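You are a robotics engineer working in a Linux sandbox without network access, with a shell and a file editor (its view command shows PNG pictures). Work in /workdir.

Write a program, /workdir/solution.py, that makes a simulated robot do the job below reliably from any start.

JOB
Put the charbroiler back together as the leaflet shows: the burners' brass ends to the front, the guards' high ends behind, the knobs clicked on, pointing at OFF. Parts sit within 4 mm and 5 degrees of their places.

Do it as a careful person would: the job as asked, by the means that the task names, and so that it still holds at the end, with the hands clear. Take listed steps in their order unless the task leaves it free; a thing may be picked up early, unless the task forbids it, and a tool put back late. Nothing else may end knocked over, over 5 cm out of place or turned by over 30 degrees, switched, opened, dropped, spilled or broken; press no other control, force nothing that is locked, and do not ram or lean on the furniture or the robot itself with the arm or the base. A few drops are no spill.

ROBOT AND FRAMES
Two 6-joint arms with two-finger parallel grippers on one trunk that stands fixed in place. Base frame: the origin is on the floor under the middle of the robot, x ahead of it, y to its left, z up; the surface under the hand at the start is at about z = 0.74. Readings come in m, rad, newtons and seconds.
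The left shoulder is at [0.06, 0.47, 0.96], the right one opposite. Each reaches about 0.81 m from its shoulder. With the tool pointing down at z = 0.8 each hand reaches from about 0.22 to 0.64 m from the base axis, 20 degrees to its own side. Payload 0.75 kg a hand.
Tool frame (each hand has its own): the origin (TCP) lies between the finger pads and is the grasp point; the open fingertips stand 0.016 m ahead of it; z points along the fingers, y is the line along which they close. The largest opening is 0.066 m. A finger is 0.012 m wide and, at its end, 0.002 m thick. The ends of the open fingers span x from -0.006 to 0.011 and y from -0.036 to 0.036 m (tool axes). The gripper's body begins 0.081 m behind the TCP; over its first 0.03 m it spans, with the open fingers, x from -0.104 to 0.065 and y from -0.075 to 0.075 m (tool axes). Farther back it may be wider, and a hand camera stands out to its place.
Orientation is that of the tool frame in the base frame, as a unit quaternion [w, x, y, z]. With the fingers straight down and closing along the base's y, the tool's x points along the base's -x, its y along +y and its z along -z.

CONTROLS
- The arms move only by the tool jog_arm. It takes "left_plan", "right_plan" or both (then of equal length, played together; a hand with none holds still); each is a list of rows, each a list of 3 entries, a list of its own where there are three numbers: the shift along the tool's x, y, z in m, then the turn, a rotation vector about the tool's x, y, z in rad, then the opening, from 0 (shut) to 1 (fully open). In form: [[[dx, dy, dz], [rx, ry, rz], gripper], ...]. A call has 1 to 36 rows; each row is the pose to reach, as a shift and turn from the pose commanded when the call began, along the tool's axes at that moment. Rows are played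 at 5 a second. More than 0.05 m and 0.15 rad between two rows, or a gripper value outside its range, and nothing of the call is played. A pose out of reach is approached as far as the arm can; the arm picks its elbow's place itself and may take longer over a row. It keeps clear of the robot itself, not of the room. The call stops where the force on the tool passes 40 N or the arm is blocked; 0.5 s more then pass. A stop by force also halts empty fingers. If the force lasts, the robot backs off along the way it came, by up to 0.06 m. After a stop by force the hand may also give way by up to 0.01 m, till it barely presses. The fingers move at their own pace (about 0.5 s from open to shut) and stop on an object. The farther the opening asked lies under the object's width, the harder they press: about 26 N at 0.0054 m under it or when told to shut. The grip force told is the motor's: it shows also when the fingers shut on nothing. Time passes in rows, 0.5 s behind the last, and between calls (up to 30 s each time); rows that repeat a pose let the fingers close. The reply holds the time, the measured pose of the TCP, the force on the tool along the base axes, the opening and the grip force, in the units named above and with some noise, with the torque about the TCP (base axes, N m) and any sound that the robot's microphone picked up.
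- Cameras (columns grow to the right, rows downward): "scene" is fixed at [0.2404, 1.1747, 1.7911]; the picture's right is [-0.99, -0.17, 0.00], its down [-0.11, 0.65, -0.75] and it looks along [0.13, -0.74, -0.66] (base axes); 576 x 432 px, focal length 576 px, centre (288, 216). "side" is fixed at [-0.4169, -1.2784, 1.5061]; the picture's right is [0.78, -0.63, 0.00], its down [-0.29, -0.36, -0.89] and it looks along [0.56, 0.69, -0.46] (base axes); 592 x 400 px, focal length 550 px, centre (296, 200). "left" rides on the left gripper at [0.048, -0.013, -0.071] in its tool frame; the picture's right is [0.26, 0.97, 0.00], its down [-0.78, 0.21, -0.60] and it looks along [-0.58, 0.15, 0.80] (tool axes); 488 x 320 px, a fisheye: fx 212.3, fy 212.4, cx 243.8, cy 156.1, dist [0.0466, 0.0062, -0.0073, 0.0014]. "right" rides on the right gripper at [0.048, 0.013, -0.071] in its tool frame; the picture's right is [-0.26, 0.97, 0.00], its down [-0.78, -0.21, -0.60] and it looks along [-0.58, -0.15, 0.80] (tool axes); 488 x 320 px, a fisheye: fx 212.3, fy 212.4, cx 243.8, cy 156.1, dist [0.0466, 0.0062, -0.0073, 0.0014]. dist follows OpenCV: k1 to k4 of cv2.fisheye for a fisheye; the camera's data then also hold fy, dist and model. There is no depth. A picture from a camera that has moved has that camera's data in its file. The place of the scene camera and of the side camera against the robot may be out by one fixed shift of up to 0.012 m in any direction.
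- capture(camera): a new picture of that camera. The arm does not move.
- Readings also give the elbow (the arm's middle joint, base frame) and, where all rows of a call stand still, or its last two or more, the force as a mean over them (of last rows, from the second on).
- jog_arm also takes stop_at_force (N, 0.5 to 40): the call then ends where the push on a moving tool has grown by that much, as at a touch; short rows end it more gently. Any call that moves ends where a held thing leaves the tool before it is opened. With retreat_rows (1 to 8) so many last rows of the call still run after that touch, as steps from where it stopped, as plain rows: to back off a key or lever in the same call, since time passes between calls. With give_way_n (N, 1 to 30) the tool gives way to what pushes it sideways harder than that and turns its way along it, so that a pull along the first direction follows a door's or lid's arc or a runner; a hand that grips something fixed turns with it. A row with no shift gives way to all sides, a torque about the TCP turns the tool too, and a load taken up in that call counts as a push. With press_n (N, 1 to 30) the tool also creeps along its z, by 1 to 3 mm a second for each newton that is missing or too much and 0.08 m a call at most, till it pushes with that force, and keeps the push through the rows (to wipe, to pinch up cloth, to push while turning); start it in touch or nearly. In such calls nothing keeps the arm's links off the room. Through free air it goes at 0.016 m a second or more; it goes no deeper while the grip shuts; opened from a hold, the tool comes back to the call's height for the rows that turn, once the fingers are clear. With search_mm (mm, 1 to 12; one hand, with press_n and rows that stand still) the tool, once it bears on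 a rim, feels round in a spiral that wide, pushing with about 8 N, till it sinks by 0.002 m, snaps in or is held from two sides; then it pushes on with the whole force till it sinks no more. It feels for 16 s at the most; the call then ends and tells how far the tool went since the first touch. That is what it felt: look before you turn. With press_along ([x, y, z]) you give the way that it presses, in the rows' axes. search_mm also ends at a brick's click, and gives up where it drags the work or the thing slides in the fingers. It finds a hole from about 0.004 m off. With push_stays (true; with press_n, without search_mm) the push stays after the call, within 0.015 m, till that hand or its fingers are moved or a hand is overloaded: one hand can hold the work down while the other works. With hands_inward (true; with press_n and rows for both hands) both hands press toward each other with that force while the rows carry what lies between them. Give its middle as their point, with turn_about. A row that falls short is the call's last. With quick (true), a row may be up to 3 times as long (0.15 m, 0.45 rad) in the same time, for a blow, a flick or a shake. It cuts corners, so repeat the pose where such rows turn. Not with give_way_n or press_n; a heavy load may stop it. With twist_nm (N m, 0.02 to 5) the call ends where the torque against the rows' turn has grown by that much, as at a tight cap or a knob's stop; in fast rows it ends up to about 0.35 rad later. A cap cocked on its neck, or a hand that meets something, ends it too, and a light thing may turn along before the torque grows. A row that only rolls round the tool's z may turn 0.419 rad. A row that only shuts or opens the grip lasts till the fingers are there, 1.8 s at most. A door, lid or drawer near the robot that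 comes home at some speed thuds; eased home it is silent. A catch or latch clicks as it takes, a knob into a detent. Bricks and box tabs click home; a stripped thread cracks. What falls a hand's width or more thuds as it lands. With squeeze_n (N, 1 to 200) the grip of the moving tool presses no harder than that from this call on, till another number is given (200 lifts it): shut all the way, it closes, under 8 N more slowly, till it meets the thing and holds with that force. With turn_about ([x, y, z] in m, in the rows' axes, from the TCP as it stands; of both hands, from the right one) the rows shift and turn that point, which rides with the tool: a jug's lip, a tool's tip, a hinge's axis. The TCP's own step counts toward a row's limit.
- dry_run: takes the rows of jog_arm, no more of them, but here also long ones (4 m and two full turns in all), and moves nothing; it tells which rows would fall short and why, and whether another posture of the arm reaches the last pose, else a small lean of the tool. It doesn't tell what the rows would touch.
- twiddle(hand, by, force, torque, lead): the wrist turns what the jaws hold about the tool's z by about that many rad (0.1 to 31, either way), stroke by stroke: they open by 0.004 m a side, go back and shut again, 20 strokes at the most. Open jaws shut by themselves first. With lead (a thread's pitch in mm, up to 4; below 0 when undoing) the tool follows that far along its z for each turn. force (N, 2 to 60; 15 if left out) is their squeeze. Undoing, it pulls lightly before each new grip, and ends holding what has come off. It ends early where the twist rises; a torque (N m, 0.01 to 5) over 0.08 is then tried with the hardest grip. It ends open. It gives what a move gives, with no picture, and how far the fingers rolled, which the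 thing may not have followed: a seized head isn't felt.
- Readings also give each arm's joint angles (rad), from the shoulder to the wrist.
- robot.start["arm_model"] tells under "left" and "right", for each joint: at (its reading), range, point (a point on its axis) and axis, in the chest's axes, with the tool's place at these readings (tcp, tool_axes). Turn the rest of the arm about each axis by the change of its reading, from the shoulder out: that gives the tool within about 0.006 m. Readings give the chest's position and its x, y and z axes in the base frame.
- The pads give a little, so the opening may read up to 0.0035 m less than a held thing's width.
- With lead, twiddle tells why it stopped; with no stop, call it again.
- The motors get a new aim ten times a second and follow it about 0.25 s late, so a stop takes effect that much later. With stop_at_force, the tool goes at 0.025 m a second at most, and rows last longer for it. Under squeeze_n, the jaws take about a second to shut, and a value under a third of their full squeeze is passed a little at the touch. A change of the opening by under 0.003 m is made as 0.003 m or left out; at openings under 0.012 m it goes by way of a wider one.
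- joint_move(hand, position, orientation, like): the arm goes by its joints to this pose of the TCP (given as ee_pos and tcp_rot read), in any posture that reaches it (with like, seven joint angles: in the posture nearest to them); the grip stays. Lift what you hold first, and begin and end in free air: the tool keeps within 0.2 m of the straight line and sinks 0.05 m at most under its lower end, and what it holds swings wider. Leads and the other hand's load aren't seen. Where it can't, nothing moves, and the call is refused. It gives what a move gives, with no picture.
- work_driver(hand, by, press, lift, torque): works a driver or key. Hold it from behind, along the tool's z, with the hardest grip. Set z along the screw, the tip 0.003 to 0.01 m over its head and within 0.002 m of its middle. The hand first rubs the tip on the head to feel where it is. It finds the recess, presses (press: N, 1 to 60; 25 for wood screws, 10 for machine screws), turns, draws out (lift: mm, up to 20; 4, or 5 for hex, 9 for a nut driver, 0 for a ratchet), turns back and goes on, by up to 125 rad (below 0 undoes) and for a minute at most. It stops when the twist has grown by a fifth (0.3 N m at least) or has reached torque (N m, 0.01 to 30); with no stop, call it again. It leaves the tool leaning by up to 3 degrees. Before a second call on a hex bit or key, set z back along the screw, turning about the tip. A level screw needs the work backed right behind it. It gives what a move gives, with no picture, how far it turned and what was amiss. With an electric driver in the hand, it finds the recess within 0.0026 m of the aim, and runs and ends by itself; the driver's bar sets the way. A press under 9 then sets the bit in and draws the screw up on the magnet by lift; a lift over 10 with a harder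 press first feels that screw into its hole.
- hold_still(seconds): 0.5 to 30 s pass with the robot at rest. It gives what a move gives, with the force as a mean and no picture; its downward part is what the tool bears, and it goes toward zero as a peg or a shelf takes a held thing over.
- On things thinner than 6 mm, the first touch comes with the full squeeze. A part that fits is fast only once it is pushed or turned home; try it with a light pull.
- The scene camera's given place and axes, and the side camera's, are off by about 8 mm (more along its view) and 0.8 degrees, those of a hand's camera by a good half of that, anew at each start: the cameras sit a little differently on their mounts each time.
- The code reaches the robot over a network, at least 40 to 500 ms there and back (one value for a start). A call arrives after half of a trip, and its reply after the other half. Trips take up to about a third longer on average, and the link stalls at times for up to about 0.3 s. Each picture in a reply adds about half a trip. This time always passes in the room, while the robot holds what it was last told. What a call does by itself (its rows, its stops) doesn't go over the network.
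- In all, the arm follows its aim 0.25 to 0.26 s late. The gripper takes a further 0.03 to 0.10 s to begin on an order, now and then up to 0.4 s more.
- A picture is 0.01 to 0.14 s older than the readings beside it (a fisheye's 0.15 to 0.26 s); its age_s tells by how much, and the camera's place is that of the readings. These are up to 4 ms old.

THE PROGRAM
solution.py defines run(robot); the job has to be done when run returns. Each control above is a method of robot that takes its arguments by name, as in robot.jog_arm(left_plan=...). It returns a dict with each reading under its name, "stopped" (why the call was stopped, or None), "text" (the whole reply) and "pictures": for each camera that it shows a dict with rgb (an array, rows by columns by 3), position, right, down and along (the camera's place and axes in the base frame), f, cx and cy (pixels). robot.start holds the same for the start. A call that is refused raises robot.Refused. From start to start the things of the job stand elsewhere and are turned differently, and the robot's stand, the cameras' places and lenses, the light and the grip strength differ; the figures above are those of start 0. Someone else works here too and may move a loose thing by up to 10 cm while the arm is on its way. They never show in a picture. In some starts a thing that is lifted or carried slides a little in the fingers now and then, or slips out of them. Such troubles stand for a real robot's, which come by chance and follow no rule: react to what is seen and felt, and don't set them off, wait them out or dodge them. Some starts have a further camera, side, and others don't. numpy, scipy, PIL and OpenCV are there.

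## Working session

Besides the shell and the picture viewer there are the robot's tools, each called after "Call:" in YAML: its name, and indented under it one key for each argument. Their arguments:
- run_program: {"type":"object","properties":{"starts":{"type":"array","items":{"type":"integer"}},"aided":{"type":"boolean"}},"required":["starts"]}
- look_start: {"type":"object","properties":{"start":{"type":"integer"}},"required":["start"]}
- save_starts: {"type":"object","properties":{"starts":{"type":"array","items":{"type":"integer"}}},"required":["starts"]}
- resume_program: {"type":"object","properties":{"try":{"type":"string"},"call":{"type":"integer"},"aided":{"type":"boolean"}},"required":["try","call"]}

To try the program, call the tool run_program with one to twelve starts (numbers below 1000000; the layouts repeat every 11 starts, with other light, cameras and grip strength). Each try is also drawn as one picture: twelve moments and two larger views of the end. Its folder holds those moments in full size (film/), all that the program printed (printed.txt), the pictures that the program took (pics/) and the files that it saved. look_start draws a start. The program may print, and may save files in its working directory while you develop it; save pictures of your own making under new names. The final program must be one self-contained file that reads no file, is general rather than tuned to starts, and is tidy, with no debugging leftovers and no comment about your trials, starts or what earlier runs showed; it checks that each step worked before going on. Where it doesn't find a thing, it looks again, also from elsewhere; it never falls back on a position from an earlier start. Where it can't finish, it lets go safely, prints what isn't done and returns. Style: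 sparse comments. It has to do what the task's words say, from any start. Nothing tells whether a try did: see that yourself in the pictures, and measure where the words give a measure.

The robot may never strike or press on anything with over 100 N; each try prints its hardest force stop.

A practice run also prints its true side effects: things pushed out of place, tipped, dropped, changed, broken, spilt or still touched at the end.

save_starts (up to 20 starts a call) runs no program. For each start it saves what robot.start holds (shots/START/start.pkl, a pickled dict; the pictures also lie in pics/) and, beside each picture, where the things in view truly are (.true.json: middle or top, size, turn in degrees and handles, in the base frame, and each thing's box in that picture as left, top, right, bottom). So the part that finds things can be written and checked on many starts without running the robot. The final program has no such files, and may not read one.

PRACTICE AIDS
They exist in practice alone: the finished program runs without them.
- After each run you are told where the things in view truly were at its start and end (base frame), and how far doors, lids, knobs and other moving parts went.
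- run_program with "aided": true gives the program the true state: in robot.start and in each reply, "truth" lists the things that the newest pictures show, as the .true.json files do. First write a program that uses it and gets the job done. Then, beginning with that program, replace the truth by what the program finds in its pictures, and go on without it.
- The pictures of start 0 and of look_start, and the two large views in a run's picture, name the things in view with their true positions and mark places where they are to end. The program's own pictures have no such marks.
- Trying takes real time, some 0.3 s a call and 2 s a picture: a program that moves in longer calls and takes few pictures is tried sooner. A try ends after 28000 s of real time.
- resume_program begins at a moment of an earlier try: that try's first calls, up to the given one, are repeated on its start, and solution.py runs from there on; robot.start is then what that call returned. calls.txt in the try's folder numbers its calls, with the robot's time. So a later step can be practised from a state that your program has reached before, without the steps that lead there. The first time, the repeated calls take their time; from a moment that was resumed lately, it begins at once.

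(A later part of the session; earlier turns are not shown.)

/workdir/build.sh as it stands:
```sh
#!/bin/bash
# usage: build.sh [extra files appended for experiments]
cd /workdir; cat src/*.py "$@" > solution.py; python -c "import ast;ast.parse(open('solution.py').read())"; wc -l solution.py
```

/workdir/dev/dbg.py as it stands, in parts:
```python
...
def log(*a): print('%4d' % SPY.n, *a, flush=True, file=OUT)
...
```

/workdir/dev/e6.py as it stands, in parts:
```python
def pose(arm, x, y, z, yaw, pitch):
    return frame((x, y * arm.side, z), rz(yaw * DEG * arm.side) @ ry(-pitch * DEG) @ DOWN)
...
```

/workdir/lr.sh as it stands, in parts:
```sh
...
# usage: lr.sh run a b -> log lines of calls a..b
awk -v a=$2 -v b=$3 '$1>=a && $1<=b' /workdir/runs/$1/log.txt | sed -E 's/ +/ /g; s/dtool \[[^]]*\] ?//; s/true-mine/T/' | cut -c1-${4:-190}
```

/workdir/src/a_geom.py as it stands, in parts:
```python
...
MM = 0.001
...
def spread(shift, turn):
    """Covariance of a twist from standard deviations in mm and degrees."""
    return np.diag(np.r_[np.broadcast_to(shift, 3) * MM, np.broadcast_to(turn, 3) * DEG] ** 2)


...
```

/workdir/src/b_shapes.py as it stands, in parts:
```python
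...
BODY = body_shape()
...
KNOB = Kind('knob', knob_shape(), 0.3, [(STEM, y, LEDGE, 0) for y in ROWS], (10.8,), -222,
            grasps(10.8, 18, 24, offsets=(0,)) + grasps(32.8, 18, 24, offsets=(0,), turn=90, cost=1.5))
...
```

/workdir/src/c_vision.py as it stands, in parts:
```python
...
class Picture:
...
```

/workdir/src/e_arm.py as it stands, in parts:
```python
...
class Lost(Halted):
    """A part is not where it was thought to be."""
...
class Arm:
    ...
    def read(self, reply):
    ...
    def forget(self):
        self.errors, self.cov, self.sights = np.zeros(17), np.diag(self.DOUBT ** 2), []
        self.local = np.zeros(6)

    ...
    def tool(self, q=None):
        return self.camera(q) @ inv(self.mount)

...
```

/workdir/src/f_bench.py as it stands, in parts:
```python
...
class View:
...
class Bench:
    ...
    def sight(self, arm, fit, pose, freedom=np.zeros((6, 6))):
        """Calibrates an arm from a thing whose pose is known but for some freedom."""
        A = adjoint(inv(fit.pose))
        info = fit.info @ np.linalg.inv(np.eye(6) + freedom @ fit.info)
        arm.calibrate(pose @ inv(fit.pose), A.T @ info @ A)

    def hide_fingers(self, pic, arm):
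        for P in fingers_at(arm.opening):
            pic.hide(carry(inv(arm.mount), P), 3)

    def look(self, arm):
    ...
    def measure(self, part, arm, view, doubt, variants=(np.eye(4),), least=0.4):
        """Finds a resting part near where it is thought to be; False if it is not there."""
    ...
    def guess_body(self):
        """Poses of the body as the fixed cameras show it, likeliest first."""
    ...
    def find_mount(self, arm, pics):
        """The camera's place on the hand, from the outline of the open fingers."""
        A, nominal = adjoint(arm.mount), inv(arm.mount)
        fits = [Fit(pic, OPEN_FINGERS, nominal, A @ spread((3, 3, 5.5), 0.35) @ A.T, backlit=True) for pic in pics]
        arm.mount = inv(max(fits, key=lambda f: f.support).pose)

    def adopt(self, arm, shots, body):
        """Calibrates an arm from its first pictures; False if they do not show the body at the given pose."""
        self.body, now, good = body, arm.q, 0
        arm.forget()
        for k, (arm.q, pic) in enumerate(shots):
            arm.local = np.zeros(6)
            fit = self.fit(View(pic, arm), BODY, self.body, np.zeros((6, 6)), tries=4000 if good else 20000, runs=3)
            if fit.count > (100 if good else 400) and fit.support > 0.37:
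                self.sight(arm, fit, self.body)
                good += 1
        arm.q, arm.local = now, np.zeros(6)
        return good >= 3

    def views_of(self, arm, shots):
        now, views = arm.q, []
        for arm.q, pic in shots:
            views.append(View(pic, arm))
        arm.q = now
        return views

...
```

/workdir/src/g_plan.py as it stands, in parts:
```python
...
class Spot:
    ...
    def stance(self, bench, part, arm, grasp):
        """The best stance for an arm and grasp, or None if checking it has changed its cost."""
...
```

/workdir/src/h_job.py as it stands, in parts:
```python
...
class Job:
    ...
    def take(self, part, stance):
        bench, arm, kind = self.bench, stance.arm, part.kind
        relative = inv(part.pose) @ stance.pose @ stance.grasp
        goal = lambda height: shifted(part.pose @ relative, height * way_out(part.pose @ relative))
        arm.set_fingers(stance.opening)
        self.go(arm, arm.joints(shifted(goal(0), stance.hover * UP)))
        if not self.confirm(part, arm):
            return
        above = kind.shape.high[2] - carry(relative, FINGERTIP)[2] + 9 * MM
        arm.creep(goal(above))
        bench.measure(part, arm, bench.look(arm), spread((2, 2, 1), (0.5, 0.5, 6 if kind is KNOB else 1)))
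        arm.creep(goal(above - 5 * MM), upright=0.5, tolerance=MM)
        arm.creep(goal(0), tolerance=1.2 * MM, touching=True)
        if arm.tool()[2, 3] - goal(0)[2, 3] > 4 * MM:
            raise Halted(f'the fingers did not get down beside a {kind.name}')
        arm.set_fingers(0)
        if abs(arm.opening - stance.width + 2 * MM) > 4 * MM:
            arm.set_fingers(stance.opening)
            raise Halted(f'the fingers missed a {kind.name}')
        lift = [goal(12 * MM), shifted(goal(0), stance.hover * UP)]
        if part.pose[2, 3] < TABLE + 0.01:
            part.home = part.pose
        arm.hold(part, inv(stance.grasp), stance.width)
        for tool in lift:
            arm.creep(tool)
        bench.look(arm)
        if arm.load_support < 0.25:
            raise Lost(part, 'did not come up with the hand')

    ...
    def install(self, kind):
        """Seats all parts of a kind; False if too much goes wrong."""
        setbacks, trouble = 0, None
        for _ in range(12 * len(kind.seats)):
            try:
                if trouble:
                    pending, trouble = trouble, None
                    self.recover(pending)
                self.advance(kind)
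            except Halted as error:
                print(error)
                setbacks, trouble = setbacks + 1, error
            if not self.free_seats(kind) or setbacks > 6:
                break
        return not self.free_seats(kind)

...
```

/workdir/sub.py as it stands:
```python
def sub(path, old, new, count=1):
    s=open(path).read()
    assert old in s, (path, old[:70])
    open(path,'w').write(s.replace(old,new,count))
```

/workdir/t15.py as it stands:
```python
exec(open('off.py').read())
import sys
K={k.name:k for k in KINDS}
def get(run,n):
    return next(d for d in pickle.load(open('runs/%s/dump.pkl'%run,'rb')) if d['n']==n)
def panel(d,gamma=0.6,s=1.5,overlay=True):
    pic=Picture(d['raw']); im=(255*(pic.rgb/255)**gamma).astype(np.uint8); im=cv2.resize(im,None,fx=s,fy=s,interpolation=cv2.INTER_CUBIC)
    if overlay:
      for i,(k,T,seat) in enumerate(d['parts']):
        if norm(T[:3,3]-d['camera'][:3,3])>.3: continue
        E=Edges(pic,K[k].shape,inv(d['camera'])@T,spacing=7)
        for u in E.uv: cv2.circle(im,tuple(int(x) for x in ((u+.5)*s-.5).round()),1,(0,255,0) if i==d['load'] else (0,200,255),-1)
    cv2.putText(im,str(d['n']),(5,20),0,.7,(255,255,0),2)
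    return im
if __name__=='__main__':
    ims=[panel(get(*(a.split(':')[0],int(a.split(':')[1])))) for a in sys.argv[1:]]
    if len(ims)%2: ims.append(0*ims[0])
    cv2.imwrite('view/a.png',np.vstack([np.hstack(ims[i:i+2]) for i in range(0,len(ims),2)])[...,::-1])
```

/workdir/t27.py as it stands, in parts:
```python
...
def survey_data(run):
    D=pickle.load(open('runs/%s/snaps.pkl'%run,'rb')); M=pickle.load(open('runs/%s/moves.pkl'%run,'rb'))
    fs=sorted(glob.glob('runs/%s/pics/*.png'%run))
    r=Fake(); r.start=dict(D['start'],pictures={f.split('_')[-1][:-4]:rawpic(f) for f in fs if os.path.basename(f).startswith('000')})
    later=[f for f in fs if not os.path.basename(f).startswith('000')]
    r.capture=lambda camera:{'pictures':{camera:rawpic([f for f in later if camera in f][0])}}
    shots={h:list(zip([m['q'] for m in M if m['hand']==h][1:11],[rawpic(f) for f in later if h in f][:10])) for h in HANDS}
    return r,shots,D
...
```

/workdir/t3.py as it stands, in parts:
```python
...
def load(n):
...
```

```bash
cd /workdir && cat > t28.py <<'EOF'
exec(open('t27.py').read().split("if __name__=='__main__':\n  for")[0])
def trial(B,arm,shots):
    arm.forget(); good=0; sc=[]
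    for arm.q,pic in shots:
        arm.local=np.zeros(6)
        fit=B.fit(View(pic,arm),BODY,B.body,np.zeros((6,6)),tries=4000 if good else 20000,runs=3)
        sc.append((fit.count,fit.support))
        if fit.count>(100 if good else 400) and fit.support>.37: B.sight(arm,fit,B.body); good+=1
    sc=np.array(sc); return (sc[:,0]**.5*sc[:,1]).sum()/(sc[:,0]**.5).sum(),good
for run in sys.argv[1:]:
    r,S,D=survey_data(run); B=Bench(r); B.body=B.guess_body()[0]
    for arm in B.arms:
        shots=[(q,Picture(p)) for q,p in S[arm.hand]]
        B.find_mount(arm,[p for _,p in shots[:4]])
        for _,p in shots: B.hide_fingers(p,arm)
        out=[]; t=time.time()
        for k in range(4):
            s,g=trial(B,arm,shots[k:4]+shots[:k]+shots[4:]); arm.local=np.zeros(6)
            out.append('%.3f %s'%(s,(arm.tool(shots[0][0])[:3,3]/MM).round()))
        print(run[4:],arm.hand[0],' | '.join(out),'%.0fs'%(time.time()-t),flush=True)
EOF
(OMP_NUM_THREADS=1 python3 t28.py 024_start24 024_start22 023_start14 022_start13 > o1.txt 2>&1 & OMP_NUM_THREADS=1 python3 t28.py 024_start23 024_start25 023_start20 022_start17 > o2.txt 2>&1; wait; cat o1.txt o2.txt)
```

```text
start24 l 0.461 [ 294.  133. 1060.] | 0.569 [ 296.  143. 1060.] | 0.569 [ 296.  144. 1060.] | 0.568 [ 295.  144. 1059.] 9s
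start24 r 0.618 [ 304. -135. 1057.] | 0.619 [ 304. -135. 1057.] | 0.619 [ 304. -135. 1057.] | 0.617 [ 304. -135. 1057.] 10s
start22 l 0.574 [ 326.  160. 1059.] | 0.574 [ 326.  160. 1060.] | 0.573 [ 325.  160. 1059.] | 0.574 [ 325.  160. 1059.] 6s
start22 r 0.635 [ 322. -110. 1058.] | 0.636 [ 322. -110. 1058.] | 0.637 [ 322. -110. 1058.] | 0.636 [ 322. -110. 1058.] 10s
start14 l 0.472 [ 335.  150. 1059.] | 0.469 [ 335.  150. 1059.] | 0.471 [ 335.  150. 1058.] | 0.470 [ 335.  150. 1058.] 9s
start14 r 0.604 [ 335. -131. 1057.] | 0.605 [ 335. -131. 1057.] | 0.607 [ 335. -131. 1057.] | 0.605 [ 335. -131. 1057.] 9s
start13 l 0.557 [ 330.  139. 1058.] | 0.553 [ 331.  139. 1058.] | 0.554 [ 331.  139. 1058.] | 0.557 [ 330.  140. 1057.] 8s
start13 r 0.554 [ 332. -141. 1059.] | 0.553 [ 332. -141. 1059.] | 0.555 [ 332. -141. 1059.] | 0.556 [ 332. -141. 1059.] 9s
start23 l 0.544 [ 305.  122. 1056.] | 0.539 [ 306.  122. 1057.] | 0.540 [ 306.  122. 1056.] | 0.540 [ 305.  122. 1056.] 7s
start23 r 0.562 [ 300. -148. 1059.] | 0.482 [ 309. -151. 1060.] | 0.562 [ 300. -148. 1059.] | 0.561 [ 300. -148. 1059.] 10s
start25 l 0.533 [ 311.  121. 1060.] | 0.531 [ 311.  121. 1060.] | 0.536 [ 310.  121. 1060.] | 0.533 [ 311.  121. 1060.] 8s
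start25 r 0.649 [ 313. -161. 1056.] | 0.649 [ 312. -160. 1056.] | 0.653 [ 312. -160. 1056.] | 0.649 [ 313. -161. 1056.] 8s
start20 l 0.527 [ 327.  147. 1058.] | 0.527 [ 328.  147. 1059.] | 0.530 [ 327.  147. 1059.] | 0.526 [ 327.  147. 1058.] 10s
start20 r 0.641 [ 330. -131. 1060.] | 0.640 [ 330. -131. 1060.] | 0.638 [ 330. -132. 1059.] | 0.637 [ 330. -131. 1059.] 8s
start17 l 0.550 [ 363.  136. 1063.] | 0.436 [ 348.  136. 1062.] | 0.550 [ 363.  136. 1063.] | 0.552 [ 363.  136. 1063.] 9s
start17 r 0.637 [ 370. -156. 1062.] | 0.640 [ 369. -156. 1062.] | 0.638 [ 369. -156. 1061.] | 0.640 [ 370. -156. 1062.] 10s
```

```bash
cd /workdir && n=$(grep -n "slipped" runs/024_start22/log.txt | head -1 | cut -d: -f1); sed -n "$((n-14)),$((n+32))p" runs/024_start22/log.txt | sed -E 's/ +/ /g; s/dtool \[[^]]*\] ?//; s/true-mine/T/' | cut -c1-260
```

```text
 529 PLAN grate [ 278. -444. 740.] cost 3.4 0.3s seat 1 r p40 r0 o-13 w10 t0 z0 op5.0 h50 | r p40 r0 o-13 w10 t0 z0 op5.0 h50
 532 look body n0 s0.00 
 532 measure grate True n930 s0.70 d [-0. -0.5 0. 0. 0. 0.1] T [0.4 0.2 0.2] yaw 0.3
 533 creep err [-2.7 0.7 -3.1] [-0.2 0.6 0.3]
 534 look body n0 s0.00 
 534 measure grate True n789 s0.62 d [-0.3 -0.1 0. 0. 0. 0.2] T [0.8 0.3 0.2] yaw 0.1
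 535 creep err [0.1 0. 0.6] [-0.4 -0.4 -0.2]
 537 creep err [ 0.2 -0.5 1. ] [-0.8 -0.8 -0.3]
 538 fingers 0.0 -> 10.9 F27 moved [-0.1 -0.5 0.6 0.1 0.1 0.1]
 539 creep err [ 1.1 -1.5 1. ] [-0.9 -1.1 0.2]
 540 creep err [-0.7 1.2 -0.9] [ 0.2 -0.3 0.6]
 541 look body n0 s0.00 | load s0.64/3 d[ 0.1 -0.2 -0.2 -0. 0.4 -0.1] T [ 0.7 0.2 -0.1] yaw -0.5
 541 PLAN grate [ 278. -443. 789.] cost 0.6 0.1s seat 1 r p40 r-0 o-13 w10 t0 z0 op5.0 h50
 542 !! jog_arm stopped in row 14 (right hand): the held thing left the tool; the commanded pose is now the measured one right joints allow a turn about the tool's z of: [3.142, -2.793] / stopped in row 14 (right hand): the held thing left the tool; the comman
 542 TROUBLE a grate slipped out of the fingers
 543 creep err [-3.4 -0.6 -9. ] [-0.2 1.4 -0.1]
 547 look body n461 s0.62 
 549 look body n500 s0.71 
 551 look body n156 s0.70 
 553 look body n473 s0.64 
 555 look body n499 s0.66 
 555 search 0 found; missing {'grate': 1} []
 555 PLAN grate [ 469. -438. 740.] cost 3.4 0.2s seat 1 r p40 r0 o-13 w10 t0 z0 op5.0 h50 | r p40 r0 o-13 w10 t0 z0 op5.0 h50
 558 look body n52 s0.88 
 558 measure grate True n885 s0.60 d [ 0.6 -0.3 0. 0. 0. 0.2] T [0.2 0.7 0.2] yaw 0.5
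 559 creep err [ 5.1 -2.7 9.8] [-0.5 -1.1 -0.2]
 560 look body n30 s0.84 
 560 measure grate True n826 s0.59 d [-0.4 0.5 0. 0. 0. 0.2] T [0.6 0.2 0.2] yaw 0.3
 564 creep err [3.9 0.5 9.8] [ 1.1 0. -0.5]
 565 !! jog_arm stopped in row 6 (right hand): the force on the tool passed its limit at 40 N (the readings are from after the stop); the commanded pose is now the measured one right joints allow a turn about the tool's z of: [2.269, -3.84] / stops so far: 1, 
 565 TROUBLE the right arm was stopped: stopped in row 6 (right hand): the force on the tool passed its limit at 40 N (the readings are from after the stop); the commanded pose is now the measured one
 566 creep err [-0.8 -0.7 -0. ] [-0.5 -0.2 0.6]
 566 PLAN grate [ 468. -437. 740.] cost 3.4 0.2s seat 1 r p40 r0 o-13 w10 t0 z0 op5.0 h50 | r p40 r0 o-13 w10 t0 z0 op5.0 h50
 570 look body n38 s0.86 
 570 measure grate True n930 s0.55 d [ 0.8 -0.3 0. 0. 0. -0.1] T [-0.2 0.5 0.2] yaw 0.4
 571 creep err [-3.7 6.9 1.8] [ 1.6 2.7 -0.6]
 572 look body n42 s0.81 
 572 measure grate True n862 s0.51 d [-0.6 -0.3 0. 0. 0. 0.1] T [0.4 0.8 0.2] yaw 0.3
 573 !! jog_arm stopped in row 7 (right hand): the force on the tool passed its limit at 42 N (the readings are from after the stop); the commanded pose is now the measured one right joints allow a turn about the tool's z of: [2.094, -3.84] / stops so far: 2, 
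 573 TROUBLE the right arm was stopped: stopped in row 7 (right hand): the force on the tool passed its limit at 42 N (the readings are from after the stop); the commanded pose is now the measured one
 574 creep err [-3.6 -0.5 -0.4] [0.3 0.4 0.2]
 574 PLAN grate [ 469. -437. 740.] cost 3.4 0.2s seat 1 r p40 r0 o-13 w10 t0 z0 op5.0 h50 | r p40 r0 o-13 w10 t0 z0 op5.0 h50
 578 look body n31 s0.84 
 578 measure grate True n865 s0.61 d [ 0.2 0.4 0. 0. 0. -0. ] T [0.2 0.4 0.2] yaw 0.3
 579 creep err [ 7. -2.1 4.6] [-0.6 -0.1 -1.7]
 580 look body n34 s0.85 
 580 measure grate True n821 s0.57 d [-0.1 -0.2 0. 0. 0. 0.1] T [0.3 0.6 0.2] yaw 0.2
```

```bash
cd /workdir && grep -E "^ 542" runs/024_start22/log.txt | head -1 | cut -c260-; python3 - <<'EOF'
import pickle,numpy as np
M=pickle.load(open('runs/024_start22/moves.pkl','rb'))
D=pickle.load(open('runs/024_start22/dump.pkl','rb'))
for d in D:
    if d['n'] in(541,547,558):
        print(d['n'],[(t['centre'],t['yaw'],t['tilt'],t['foot_top_z']) for t in d['truth'] if 'grate' in t['name']])
EOF
grep -E "^54[0-3] " runs/024_start22/calls.txt; python3 t15.py 024_start22:541 024_start22:547 024_start22:549 024_start22:555
```

```text
nded pose is now the measured one
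541 [([0.281, -0.462, 0.801], 10.0, 1, [0.788, 0.814]), ([0.521, -0.24, 0.868], 90.0, 0, [0.856, 0.88]), ([0.472, -0.457, 0.752], -2.0, 0, [0.74, 0.764]), ([0.615, -0.457, 0.752], 2.0, 0, [0.74, 0.764]), ([0.743, -0.365, 0.752], -160.0, 0, [0.74, 0.764])]
547 [([0.38, -0.454, 0.767], 52.0, 7, [0.74, 0.793]), ([0.521, -0.24, 0.868], 90.0, 0, [0.856, 0.88]), ([0.472, -0.457, 0.752], -1.0, 0, [0.74, 0.764]), ([0.615, -0.457, 0.752], 2.0, 0, [0.74, 0.764]), ([0.743, -0.365, 0.752], -160.0, 0, [0.74, 0.764])]
558 [([0.38, -0.454, 0.767], 52.0, 7, [0.74, 0.793]), ([0.521, -0.24, 0.868], 90.0, 0, [0.856, 0.88]), ([0.472, -0.457, 0.752], -1.0, 0, [0.74, 0.764]), ([0.615, -0.457, 0.752], 2.0, 0, [0.74, 0.764]), ([0.743, -0.365, 0.752], -160.0, 0, [0.74, 0.764])]
540 988.0 s jog_arm
541 988.0 s capture
542 993.3 s jog_arm
543 996.3 s jog_arm
```

View /workdir/view/a.png

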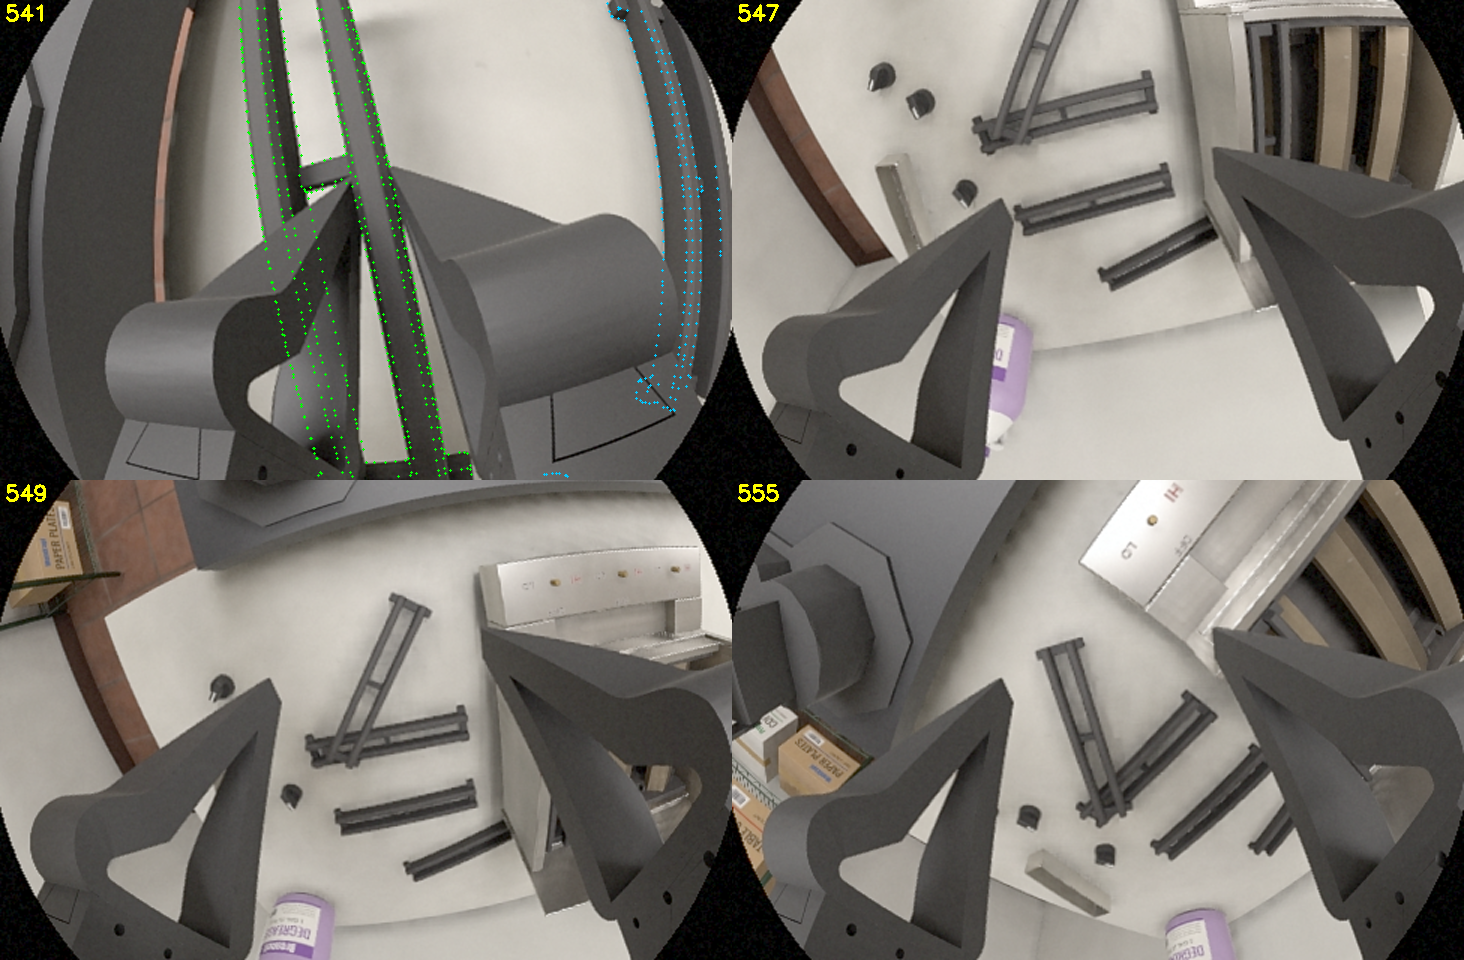

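```bash
cd /workdir && cat > e1.py <<'EOF'
from sub import sub
B,G,H,F,E=['src/%s.py'%n for n in 'b_shapes g_plan h_job f_bench e_arm'.split()]
s=open(F).read()
a=s.index("    def adopt("); b=s.index("    def views_of(")
s=s[:a]+'''    def agreement(self, arm, shots):
        """Calibrates an arm anew from pictures of the body, and tells how well they then agree with it."""
        arm.forget()
        fits = []
        for arm.q, pic in shots:
            known = bool(arm.sights)
            fits.append(self.fit(View(pic, arm), BODY, self.body, np.zeros((6, 6)), tries=4000 if known else 20000, runs=3))
            if fits[-1].count > (100 if known else 400) and fits[-1].support > 0.37:
                self.sight(arm, fits[-1], self.body)
            arm.local = np.zeros(6)
        return np.average([f.support for f in fits], weights=[(f.count + 1) ** 0.5 for f in fits]) * (len(arm.sights) >= 3)

    def adopt(self, arm, shots, body):
        """Calibrates an arm from its first pictures; False if they do not show the body at the given pose.
        The first picture can lead it astray, so several are tried as the first."""
        self.body, now = body, arm.q
        orders = [shots[k:4] + shots[:k] + shots[4:] for k in range(4)]
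        score = self.agreement(arm, max(orders, key=lambda order: self.agreement(arm, order)))
        arm.q = now
        return score > 0.4

'''+s[b:]
open(F,'w').write(s)
sub(H,"if abs(arm.opening - stance.width + 2 * MM) > 4 * MM:","if abs(arm.opening - stance.width) > 5.5 * MM:")
EOF
python3 e1.py; python3 t27.py 024_start24 | grep -E "left|right"; ./build.sh dev/dbg.py; grep -E -B12 -A3 "TROUBLE.*radiant" runs/024_start25/log.txt | sed -E 's/ +/ /g; s/dtool \[[^]]*\] ?//; s/true-mine/T/' | cut -c1-150
```

```text
 left True [-36.9   1.5  -1.8] [-0.1 -0.7  2.2  0.5 -0.  -3.4  0.6  2.9] [ 0.1  0.3 -0. ] [-0.1  0.1  0.1]
 right True [-20.8  -1.9   0.2] [ 0.   0.1  0.9 -0.2  0.1  1.  -0.6  3.9] [-0.  -0.2  0.7] [-0. -0.  0.]
2061 solution.py
 240 creep err [ 0.1 -0.9 0.5] [-0.3 0.2 0.3]
 242 look body n697 s0.45 
 242 measure radiant True n245 s0.81 d [ 1.1 1.6 1.4 -0.2 0.4 -0. ] T [-3.5 1.2 -1.4] yaw 0.0
 242 SITS radiant [ 1.1 1.6 0. 0. 0. -0. ] T [-3.4 1.3 -0. ] yaw 0.0
 242 PLAN radiant [543. 293. 740.] cost 3.7 1.9s seat 0 l p-8 r0 o0 w52 t0 z0 op6.9 h50 | l p-8 r0 o0 w52 t0 z0 op5.0 h50 | r p-24 r0 o-1 w52 t0 z0 op
 245 look body n145 s0.68 
 245 measure radiant True n217 s0.82 d [ 0.2 1.4 0. 0. 0. -0. ] T [-1.3 -0.8 -0.4] yaw 0.2
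 246 creep err [-0.2 -0.3 -2.5] [0.5 0.6 0.2]
 247 look body n134 s0.70 
 247 measure radiant False n219 s0.35 d [0. 0. 0. 0. 0. 0.] T [12. 26.6 -0.4] yaw 0.2
 248 creep err [-0.2 -0.3 0.7] [0.5 0.6 0.1]
 252 creep err [ 8.3 -1.9 22.5] [-0.5 -2.3 -0.1]
 252 TROUBLE the fingers did not get down beside a radiant
 253 creep err [-1.7 0.4 -3.4] [ 0.2 -0.2 -0.5]
 253 PLAN radiant [542. 293. 740.] cost 3.7 1.9s seat 0 l p-8 r0 o0 w52 t0 z0 op6.9 h50 | l p-8 r0 o0 w52 t0 z0 op5.0 h50 | r p-24 r0 o-1 w52 t0 z0 op
 256 look body n151 s0.67 
--
 347 creep err [-0.4 -0.4 1.1] [ 0.3 -0.3 0.2]
 349 look body n939 s0.57 
 349 measure radiant True n289 s0.92 d [-0.7 1.7 1.1 -0.5 -0.5 0.3] T [ 3.1 -0.7 -1.1] yaw -0.3
 349 SITS radiant [-0.7 1.7 0. 0. 0. 0.3] T [ 3. -0.6 -0. ] yaw -0.3
 349 RAKE radiant (array([-108. , -20.6, 0. ]), 0.056, False) [36, 28, 20, 12, 8]
 354 look body n0 s0.00 
 354 measure radiant True n154 s0.77 d [0.9 1.7 0. 0. 0. 0.1] T [-1.1 -0.9 -0.4] yaw -0.3
 356 creep err [-1. -1.1 -2.3] [-0.4 0.3 -0.4]
 357 creep err [ 1.8 -1.6 4.4] [-0.5 -0.7 -0.6]
 360 creep err [ 1. -0.9 -2.6] [-0.2 -0. 0.4]
 361 look body n168 s0.72 
 361 measure radiant False n273 s0.09 d [0. 0. 0. 0. 0. 0.] T [ -9.5 -27.1 -0.4] yaw 24.7
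 361 TROUBLE a radiant did not follow the fingers
 362 creep err [ 1.6 -1. 0.9] [-0.2 -0.3 0.2]
 366 look body n658 s0.54 
 368 look body n777 s0.49 
```

```bash
cd /workdir && cat > e1.py <<'EOF'
from sub import sub
B,G,H,F,E=['src/%s.py'%n for n in 'b_shapes g_plan h_job f_bench e_arm'.split()]
sub(H,'''        bench.measure(part, arm, bench.look(arm), spread((2, 2, 1), (0.5, 0.5, 6 if kind is KNOB else 1)))
''','''        if not bench.measure(part, arm, bench.look(arm), spread((2, 2, 1), (0.5, 0.5, 6 if kind is KNOB else 1)), least=0.37):
            raise Lost(part, 'is not where it was seen')
''')
sub(H,"print(error)\n                setbacks","print(str(error)[:90])\n                setbacks")
EOF
python3 e1.py; ./build.sh dev/dbg.py; grep -h "measure" runs/02[1-4]*/log.txt | awk '{s=substr($6,2)+0; k=$3; if(s<0.47) print k,$4,$5,$6,$(NF-5),$(NF-4),$(NF-3),$(NF-2)}' | sort | head -30
```

```text
2062 solution.py
burner False n174 s0.17 [ 0.4 -2.3 0.7]
burner True n154 s0.32 [ 0.3 -3.1 -22.1]
burner True n261 s0.41 true-mine [0.6 0.5 2.5]
guard True n411 s0.44 true-mine [-0.9 1.6 0.4]
guard True n414 s0.45 true-mine [-1. 2.4 0.1]
guard True n414 s0.46 true-mine [-0.2 1.8 0.4]
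guard True n415 s0.42 true-mine [-0.7 1. 0.4]
guard True n430 s0.45 true-mine [0.1 0.7 0.4]
guard True n437 s0.46 true-mine [-0.3 0.2 0.4]
guard True n440 s0.45 true-mine [-0.1 -0.2 0.4]
jog_arm stopped in row pose is now the
jog_arm stopped in row pose is now the
jog_arm stopped in row pose is now the
jog_arm stopped in row pose is now the
jog_arm stopped in row pose is now the
jog_arm stopped in row pose is now the
jog_arm stopped in row pose is now the
jog_arm stopped in row pose is now the
jog_arm stopped in row pose is now the
jog_arm stopped in row pose is now the
jog_arm stopped in row pose is now the
jog_arm stopped in row pose is now the
jog_arm stopped in row pose is now the
jog_arm stopped in row pose is now the
jog_arm stopped in row pose is now the
jog_arm stopped in row pose is now the
jog_arm stopped in row pose is now the
jog_arm stopped in row pose is now the
jog_arm stopped in row pose is now the
jog_arm stopped in row pose is now the
```

Call:
run_program:
  starts: [23,24,26,27,28]
  aided: true

```text
start 23: the program ran to its end; ended at 2077 s after 959 calls; force stops 0; side effects: none; picture: runs/025_start23/film.png
truly, at the start (base frame, m): tube burner middle [0.245, 0.263, 0.752], turned 27.0 degrees; flame radiant middle [0.474, 0.268, 0.753], turned -2.0 degrees; tube burner middle [0.343, 0.282, 0.752], turned -4.0 degrees; flame radiant middle [0.598, 0.252, 0.753], turned -4.0 degrees; tube burner middle [0.412, 0.251, 0.752], turned -1.0 degrees; flame radiant middle [0.678, 0.281, 0.753], turned 0.0 degrees; cast iron grate middle [0.263, -0.386, 0.752], turned 16.0 degrees; cast iron grate middle [0.374, -0.42, 0.752], turned -1.0 degrees; cast iron grate middle [0.467, -0.388, 0.752], turned 8.0 degrees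; cast iron grate middle [0.573, -0.45, 0.752], turned 4.0 degrees; cast iron grate middle [0.698, -0.442, 0.752], turned 14.0 degrees; splash guard middle [0.441, 0.417, 0.781], turned -91.0 degrees; splash guard middle [0.367, 0.533, 0.781], turned -92.0 degrees; grease trough middle [0.625, -0.686, 0.76], turned -145.0 degrees; gas knob middle [0.267, -0.552, 0.755], turned -175.0 degrees; gas knob middle [0.35, -0.628, 0.755], turned -92.0 degrees
truly, at the end (base frame, m): flame radiant middle [0.52, 0.031, 0.835], turned 90.0 degrees; tube burner middle [0.52, -0.171, 0.802], turned -90.0 degrees; flame radiant middle [0.521, -0.169, 0.835], turned -90.0 degrees; tube burner middle [0.521, 0.031, 0.802], turned -90.0 degrees; flame radiant middle [0.521, -0.072, 0.835], turned 90.0 degrees; cast iron grate middle [0.52, -0.192, 0.868], turned 90.0 degrees; cast iron grate middle [0.519, 0.051, 0.868], turned -90.0 degrees; cast iron grate middle [0.519, -0.131, 0.868], turned -90.0 degrees; cast iron grate middle [0.52, -0.01, 0.868], turned 90.0 degrees; cast iron grate middle [0.519, -0.07, 0.868], turned 90.0 degrees; splash guard middle [0.522, 0.089, 0.927], turned -90.0 degrees; splash guard middle [0.316, -0.072, 0.861], turned -1.0 degrees; grease trough middle [0.625, -0.686, 0.76], turned -145.0 degrees; gas knob middle [0.267, -0.552, 0.755], turned -175.0 degrees; gas knob middle [0.35, -0.628, 0.755], turned -92.0 degrees; gas knob middle [0.45, -0.586, 0.755], turned -113.0 degrees
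a radiant did not follow the fingers
a guard caught on its wall
a guard caught on its wall
a guard caught on its wall
a guard caught on its wall
a guard caught on its wall
a guard caught on its wall
a guard caught on its wall
not done: guards, troughs, knobs
seated 335100 calls 959 sim 2077 cpu 242

start 24: the program ran to its end; ended at 2343 s after 1098 calls; force stops 0; side effects: none; picture: runs/025_start24/film.png
truly, at the start (base frame, m): tube burner middle [0.272, 0.256, 0.752], turned 3.0 degrees; flame radiant middle [0.53, 0.305, 0.753], turned 0.0 degrees; tube burner middle [0.367, 0.326, 0.752], turned 20.0 degrees; flame radiant middle [0.615, 0.333, 0.753], turned 5.0 degrees; tube burner middle [0.46, 0.319, 0.752], turned 3.0 degrees; flame radiant middle [0.692, 0.31, 0.753], turned 0.0 degrees; cast iron grate middle [0.331, -0.361, 0.752], turned 2.0 degrees; cast iron grate middle [0.431, -0.348, 0.752], turned -5.0 degrees; cast iron grate middle [0.529, -0.345, 0.752], turned 1.0 degrees; cast iron grate middle [0.628, -0.352, 0.752], turned -5.0 degrees; cast iron grate middle [0.762, -0.427, 0.752], turned 26.0 degrees; splash guard middle [0.467, 0.497, 0.781], turned -85.0 degrees; splash guard middle [0.473, 0.629, 0.781], turned 111.0 degrees; grease trough middle [0.663, -0.637, 0.76], turned -1.0 degrees; gas knob middle [0.323, -0.551, 0.755], turned -104.0 degrees; gas knob middle [0.457, -0.526, 0.755], turned -109.0 degrees
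truly, at the end (base frame, m): tube burner middle [0.569, 0.081, 0.802], turned -90.0 degrees; flame radiant middle [0.571, 0.08, 0.835], turned 89.0 degrees; tube burner middle [0.569, -0.119, 0.802], turned -90.0 degrees; flame radiant middle [0.571, -0.119, 0.835], turned -90.0 degrees; tube burner middle [0.571, -0.02, 0.802], turned -90.0 degrees; flame radiant middle [0.571, -0.021, 0.835], turned -90.0 degrees; cast iron grate middle [0.57, -0.081, 0.868], turned -90.0 degrees; cast iron grate middle [0.571, 0.1, 0.868], turned -90.0 degrees; cast iron grate middle [0.57, -0.142, 0.868], turned -90.0 degrees; cast iron grate middle [0.569, 0.041, 0.868], turned 90.0 degrees; cast iron grate middle [0.53, -0.029, 0.895], turned -3.0 degrees; splash guard middle [0.467, 0.497, 0.781], turned -85.0 degrees; splash guard middle [0.473, 0.629, 0.781], turned 111.0 degrees; grease trough middle [0.663, -0.637, 0.76], turned -1.0 degrees; gas knob middle [0.323, -0.551, 0.755], turned -104.0 degrees; gas knob middle [0.457, -0.526, 0.755], turned -109.0 degrees
a grate is not where it was seen
a grate keeps catching on its seat
a grate slipped out of the fingers
a grate is missing
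a grate is missing
a grate is missing
a grate is missing
not done: grates, guards, troughs, knobs
seated 334000 calls 1098 sim 2343 cpu 307

start 26: the program ran to its end; ended at 1291 s after 606 calls; force stops 0; side effects: none; picture: runs/025_start26/film.png
truly, at the start (base frame, m): tube burner middle [0.266, 0.234, 0.752], turned -9.0 degrees; flame radiant middle [0.516, 0.248, 0.753], turned -2.0 degrees; tube burner middle [0.35, 0.264, 0.752], turned -10.0 degrees; flame radiant middle [0.609, 0.263, 0.753], turned -2.0 degrees; tube burner middle [0.435, 0.287, 0.752], turned 6.0 degrees; flame radiant middle [0.684, 0.277, 0.753], turned 3.0 degrees; cast iron grate middle [0.319, -0.398, 0.752], turned -14.0 degrees; cast iron grate middle [0.436, -0.408, 0.752], turned -5.0 degrees; cast iron grate middle [0.525, -0.411, 0.752], turned 0.0 degrees; cast iron grate middle [0.607, -0.384, 0.752], turned -3.0 degrees; cast iron grate middle [0.771, -0.473, 0.752], turned 153.0 degrees; splash guard middle [0.516, 0.425, 0.781], turned -93.0 degrees; splash guard middle [0.523, 0.554, 0.781], turned -98.0 degrees; grease trough middle [0.442, -0.672, 0.76], turned -166.0 degrees; gas knob middle [0.325, -0.561, 0.755], turned -91.0 degrees; gas knob middle [0.412, -0.587, 0.755], turned 176.0 degrees
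truly, at the end (base frame, m): tube burner middle [0.569, -0.069, 0.802], turned -90.0 degrees; flame radiant middle [0.57, -0.171, 0.835], turned -90.0 degrees; tube burner middle [0.571, -0.17, 0.802], turned -90.0 degrees; flame radiant middle [0.571, 0.028, 0.835], turned 90.0 degrees; tube burner middle [0.571, 0.03, 0.802], turned -90.0 degrees; flame radiant middle [0.57, -0.07, 0.835], turned -90.0 degrees; cast iron grate middle [0.57, -0.191, 0.868], turned 90.0 degrees; cast iron grate middle [0.375, -0.106, 0.832], turned 0.0 degrees; cast iron grate middle [0.525, -0.411, 0.752], turned 0.0 degrees; cast iron grate middle [0.607, -0.384, 0.752], turned -3.0 degrees; cast iron grate middle [0.771, -0.473, 0.752], turned 153.0 degrees; splash guard middle [0.516, 0.425, 0.781], turned -93.0 degrees; splash guard middle [0.523, 0.554, 0.781], turned -98.0 degrees; grease trough middle [0.442, -0.672, 0.76], turned -166.0 degrees; gas knob middle [0.325, -0.561, 0.755], turned -91.0 degrees; gas knob middle [0.412, -0.587, 0.755], turned 176.0 degrees
a radiant did not follow the fingers
a radiant did not follow the fingers
the left arm has no clear way
the left arm has no clear way
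the left arm has no clear way
the left arm has no clear way
the left arm has no clear way
the left arm has no clear way
the left arm has no clear way
not done: grates, guards, troughs, knobs
seated 331000 calls 606 sim 1291 cpu 195

start 27: the program ran to its end; ended at 1746 s after 832 calls; force stops 0; side effects: none; picture: runs/025_start27/film.png
truly, at the start (base frame, m): tube burner middle [0.264, 0.413, 0.752], turned 11.0 degrees; flame radiant middle [0.47, 0.36, 0.753], turned 0.0 degrees; tube burner middle [0.337, 0.391, 0.752], turned -1.0 degrees; flame radiant middle [0.563, 0.355, 0.753], turned -1.0 degrees; tube burner middle [0.39, 0.333, 0.752], turned 7.0 degrees; flame radiant middle [0.658, 0.344, 0.753], turned -2.0 degrees; cast iron grate middle [0.258, -0.324, 0.752], turned -14.0 degrees; cast iron grate middle [0.378, -0.315, 0.752], turned 4.0 degrees; cast iron grate middle [0.474, -0.302, 0.752], turned -1.0 degrees; cast iron grate middle [0.555, -0.303, 0.752], turned 3.0 degrees; cast iron grate middle [0.697, -0.304, 0.752], turned 21.0 degrees; splash guard middle [0.457, 0.551, 0.781], turned -103.0 degrees; splash guard middle [0.439, 0.67, 0.781], turned -100.0 degrees; grease trough middle [0.698, -0.546, 0.76], turned 89.0 degrees; gas knob middle [0.334, -0.548, 0.755], turned -69.0 degrees; gas knob middle [0.397, -0.505, 0.755], turned -80.0 degrees
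truly, at the end (base frame, m): tube burner middle [0.52, 0.13, 0.802], turned -90.0 degrees; flame radiant middle [0.519, 0.13, 0.835], turned -90.0 degrees; tube burner middle [0.52, 0.029, 0.802], turned -90.0 degrees; tube burner middle [0.519, -0.069, 0.802], turned -90.0 degrees; flame radiant middle [0.521, 0.03, 0.835], turned 90.0 degrees; cast iron grate middle [0.521, -0.091, 0.868], turned 90.0 degrees; cast iron grate middle [0.52, 0.151, 0.868], turned -90.0 degrees; cast iron grate middle [0.52, -0.031, 0.868], turned -90.0 degrees; cast iron grate middle [0.521, 0.092, 0.868], turned -90.0 degrees; cast iron grate middle [0.521, 0.029, 0.868], turned 90.0 degrees; splash guard middle [0.316, 0.03, 0.861], turned -179.0 degrees; splash guard middle [0.439, 0.67, 0.781], turned -100.0 degrees; grease trough middle [0.698, -0.546, 0.76], turned 89.0 degrees; gas knob middle [0.334, -0.548, 0.755], turned -69.0 degrees; gas knob middle [0.397, -0.505, 0.755], turned -80.0 degrees; gas knob middle [0.538, -0.489, 0.755], turned 157.0 degrees
a guard caught on its wall
a guard caught on its wall
a guard caught on its wall
a guard caught on its wall
a guard caught on its wall
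a guard caught on its wall
a guard caught on its wall
not done: guards, troughs, knobs
seated 335000 calls 832 sim 1746 cpu 228

start 28: the program ran to its end; ended at 1731 s after 891 calls; force stops 1, the hardest at 40 N; side effects: none; picture: runs/025_start28/film.png
truly, at the start (base frame, m): tube burner middle [0.263, 0.283, 0.752], turned 171.0 degrees; flame radiant middle [0.473, 0.283, 0.753], turned -1.0 degrees; tube burner middle [0.342, 0.322, 0.752], turned -2.0 degrees; flame radiant middle [0.548, 0.3, 0.753], turned -2.0 degrees; tube burner middle [0.405, 0.297, 0.752], turned 6.0 degrees; flame radiant middle [0.652, 0.382, 0.753], turned 12.0 degrees; cast iron grate middle [0.236, -0.345, 0.752], turned -1.0 degrees; cast iron grate middle [0.36, -0.356, 0.752], turned 8.0 degrees; cast iron grate middle [0.472, -0.344, 0.752], turned -7.0 degrees; cast iron grate middle [0.699, -0.322, 0.752], turned 93.0 degrees; cast iron grate middle [0.697, -0.423, 0.752], turned 97.0 degrees; splash guard middle [0.418, 0.48, 0.781], turned -93.0 degrees; splash guard middle [0.426, 0.543, 0.781], turned -89.0 degrees; grease trough middle [0.609, -0.603, 0.76], turned -15.0 degrees; gas knob middle [0.244, -0.509, 0.755], turned -144.0 degrees; gas knob middle [0.381, -0.572, 0.755], turned 119.0 degrees
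truly, at the end (base frame, m): tube burner middle [0.52, -0.02, 0.802], turned -90.0 degrees; flame radiant middle [0.521, 0.079, 0.835], turned 90.0 degrees; tube burner middle [0.52, -0.12, 0.802], turned -90.0 degrees; flame radiant middle [0.52, -0.12, 0.835], turned -90.0 degrees; tube burner middle [0.519, 0.08, 0.802], turned -90.0 degrees; flame radiant middle [0.521, -0.019, 0.835], turned 90.0 degrees; cast iron grate middle [0.52, -0.138, 0.868], turned 90.0 degrees; cast iron grate middle [0.52, 0.102, 0.868], turned -90.0 degrees; cast iron grate middle [0.519, -0.079, 0.868], turned -90.0 degrees; cast iron grate middle [0.515, -0.015, 0.874], turned -92.0 degrees; cast iron grate middle [0.521, 0.043, 0.868], turned -90.0 degrees; splash guard middle [0.418, 0.48, 0.781], turned -93.0 degrees; splash guard middle [0.426, 0.543, 0.781], turned -89.0 degrees; grease trough middle [0.609, -0.603, 0.76], turned -15.0 degrees; gas knob middle [0.244, -0.509, 0.755], turned -144.0 degrees; gas knob middle [0.381, -0.572, 0.755], turned 119.0 degrees
a burner keeps catching on its seat
the right arm was stopped: stopped in row 6 (right hand): the force on the tool passed its
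a grate did not follow the fingers
a grate is not where it was seen
a grate slipped out of the fingers
a grate keeps catching on its seat
there is nowhere to put the grate
there is nowhere to put the grate
not done: grates, guards, troughs, knobs
seated 334000 calls 891 sim 1731 cpu 300
```

```bash
cd /workdir && cat > lt.sh <<'EOF'
#!/bin/bash
# usage: lt.sh run pattern before after [k] [width] -> log lines round the k-th match
n=$(grep -n -E "$2" /workdir/runs/$1/log.txt | sed -n "${5:-1}p" | cut -d: -f1)
sed -n "$((n-$3)),$((n+$4))p" /workdir/runs/$1/log.txt | sed -E 's/ +/ /g; s/dtool \[[^]]*\] ?//; s/true-mine/T/; s/right joints allow.*//; s/left joints allow.*//; s/creep err/ce/; s/look body/lb/' | cut -c1-${6:-170}
EOF
chmod +x lt.sh; ./lt.sh 025_start23 "caught" 13 12; ./lt.sh 025_start27 "caught" 13 12
```

```text
 728 ce [-1. -1.2 -2.5] [ 0.1 -0.3 -0. ]
 729 ce [2.3 1.7 3.9] [ 0.7 -0.4 -0.4]
 730 lb n435 s0.59 | load s0.69/3 d[-0. 0.1 -0. -0.2 0. -0.2] T [-0.9 -2.2 0.2] yaw 0.4
 730 PLAN guard [287. -86. 874.] cost 0.4 0.1s seat 0 r p-8 r-0 o13 w2 t6 z1 op7.0 h39
 732 lb n192 s0.53 | load s0.67/3 d[ 0. -0.1 -0. -0. 0. 0. ] | x-13.1 y0.6,0.9 z38.5,37.7 T [ 2.3 -1.7 -0. ] yaw 0.1
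 733 ce [-0.5 -0.4 -1.4] [ 0.7 0.7 -0.1]
 734 lb n204 s0.61 | load s0.45/12 d[ 0. 0.3 0. -1.7 0. -0.1] | x-7.3 y-7.5,-7.6 z30.4,37.1 T [ 2.6 -1.9 -0.4] yaw 0.2
 735 ce [-4.7 4.1 1.6] [0.4 0.7 0.2]
 736 ce [-1.9 1.6 2.2] [ 0.1 -0.1 0.5]
 737 ce [-0.6 1.4 5.3] [ 0.3 -0.7 0.3]
 738 ce [-1.3 -3.2 6.2] [ 0.1 0.2 -0.6]
 739 ce [ 0.2 -1.8 13.6] [ 0.6 -1.2 -0.4]
 740 lb n213 s0.55 | load s0.68/3 d[-0. -0.3 0.1 3.6 -0. 0.3] | x2.2 y-0.6,-6.0 z9.8,14.6 T [ 1.8 -0.7 -0.3] yaw -0.7
 740 TROUBLE a guard caught on its wall
 741 ce [ 1.2 5.5 -13.7] [-0.3 1.3 0.4]
 741 PLAN guard [ 496. -247. 929.] cost 1.2 0.1s seat None r p-9 r2 o13 w2 t0 z0 op7.0 h50
 743 lb n403 s0.61 | load s0.69/3 d[-0. 0.2 -0. -1.4 4. -0.5] | x-5.5 y-2.3,0.7 z53.9,33.9 T [-0.7 -2.3 -0.3] yaw -0.5
 743 PLAN guard [286. -92. 863.] cost 1.2 0.1s seat None r p-13 r0 o14 w2 t0 z0 op7.0 h50
 745 lb n435 s0.59 | load s0.66/3 d[-0. 0.1 -0. -0.4 0. -0.1] | x-1.8 y-3.2,-1.5 z46.5,46.1 T [-0.4 -2.6 0.1] yaw -0.2
 747 ce [0.6 0.2 1. ] [ 0.1 -0.8 -0.4]
 748 lb n368 s0.59 | load s0.70/3 d[-0. 0. -0. -0.1 0. 0. ] | x0.4 y0.2,-1.2 z9.8,10.6 T [-0.3 -2.8 0.2] yaw -0.5
 749 ce [-0.6 0.4 0.6] [-0.5 -0.5 0.3]
 751 ce [2.9 1.1 2. ] [ 0.2 -0.7 0.2]
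 752 ce [ 0.2 -0. 0.5] [ 0.1 -0.3 0.3]
 753 lb n460 s0.59 
 753 measure guard True n230 s0.51 d [-0.4 0.8 0. 0. 0. -0.2] T [ 0.3 -2.6 0.4] yaw 0.4
 648 lb n276 s0.62 | load s0.47/12 d[-0. -0.1 -0. 1.7 0. 0.3] | x-6.8 y8.4,7.3 z28.6,39.5 T [-0.9 0.5 1.2] yaw 0.2
 649 ce [ 0.3 -0.9 0.4] [-0.9 0.4 -0.1]
 650 lb n300 s0.61 | load s0.53/3 d[-0. -0.1 -0. 0.4 0. 0.3] | x-6.7 y7.8,7.0 z31.5,39.2 T [-0.5 1. 1.8] yaw 1.2
 651 ce [ 0.4 0.1 -1.1] [-0.2 -0.1 0.1]
 652 lb n273 s0.62 | load s0.48/12 d[ 0. -0.3 0. 1.6 0. 0.1] | x-6.5 y6.9,7.2 z29.0,38.9 T [-1.3 2.1 1.3] yaw 0.9
 653 ce [ 0.2 -0.2 1.5] [-0.2 0.1 -0.2]
 654 lb n269 s0.63 | load s0.42/12 d[ 0. -0.2 0. 1.2 0. 0.1] | x-6.8 y7.7,6.7 z31.9,40.9 T [-1.2 2.1 1.8] yaw 1.2
 655 ce [-4.7 -3.3 -0.1] [ 0.3 0.3 -0.1]
 656 ce [-1.7 -0.6 -1.1] [ 0.6 0.2 -0.5]
 657 ce [ 1. -0.8 3.3] [ 0.5 -0.2 -0.6]
 658 ce [1.1 0.8 3.2] [ 0.2 -0.8 0. ]
 659 ce [ 1.5 -2.8 11.5] [ 0. -0.8 0.1]
 660 lb n191 s0.63 | load s0.46/12 d[-0. -0.1 0. -1.2 -0. -0.1] | x3.9 y-4.4,-3.0 z8.6,12.5 T [-1.6 1.8 2.4] yaw 1.7
 660 TROUBLE a guard caught on its wall
 661 ce [ 0.1 -1.3 -6.2] [ 0.2 0.1 -0.3]
 661 PLAN guard [520. 201. 934.] cost 0.5 0.1s seat 1 l p-10 r4 o13 w2 t-6 z1 op7.0 h39
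 663 lb n222 s0.61 | load s0.70/3 d[-0. 0.6 0.1 -3.6 -0. -0.1] | x-9.8 y3.6,6.1 z34.3,35.4 T [-1.3 0.3 3. ] yaw 0.5
 663 PLAN guard [506. 209. 920.] cost 1.2 0.1s seat None l p-10 r0 o13 w2 t0 z0 op7.0 h50
 665 lb n600 s0.64 | load s0.57/12 d[ 0. 0.2 -0. -0. 0. -0.2] | x4.1 y3.0,1.5 z50.4,50.9 T [-1.8 0.7 2.8] yaw 0.3
 667 ce [ 0.9 -0.1 -2. ] [ 0.3 -0.4 -0. ]
 668 lb n477 s0.67 | load s0.50/12 d[ 0. 0.1 -0. 0.2 0. -0.2] | x0.1 y0.2,1.0 z7.7,6.4 T [-2. 0.2 3.3] yaw -0.2
 669 ce [-0.3 -0.2 -0.6] [-0. -0.6 0.2]
 671 ce [ 1. 0.1 -0.8] [-0. 0.2 0.5]
 672 ce [ 0.1 -1.2 0.9] [-0.3 0.4 0.1]
 673 lb n594 s0.59 
 673 measure guard True n291 s0.54 d [-2.9 -0.8 0. 0. 0. 0.3] T [1.2 1.4 0.4] yaw -0.3
```

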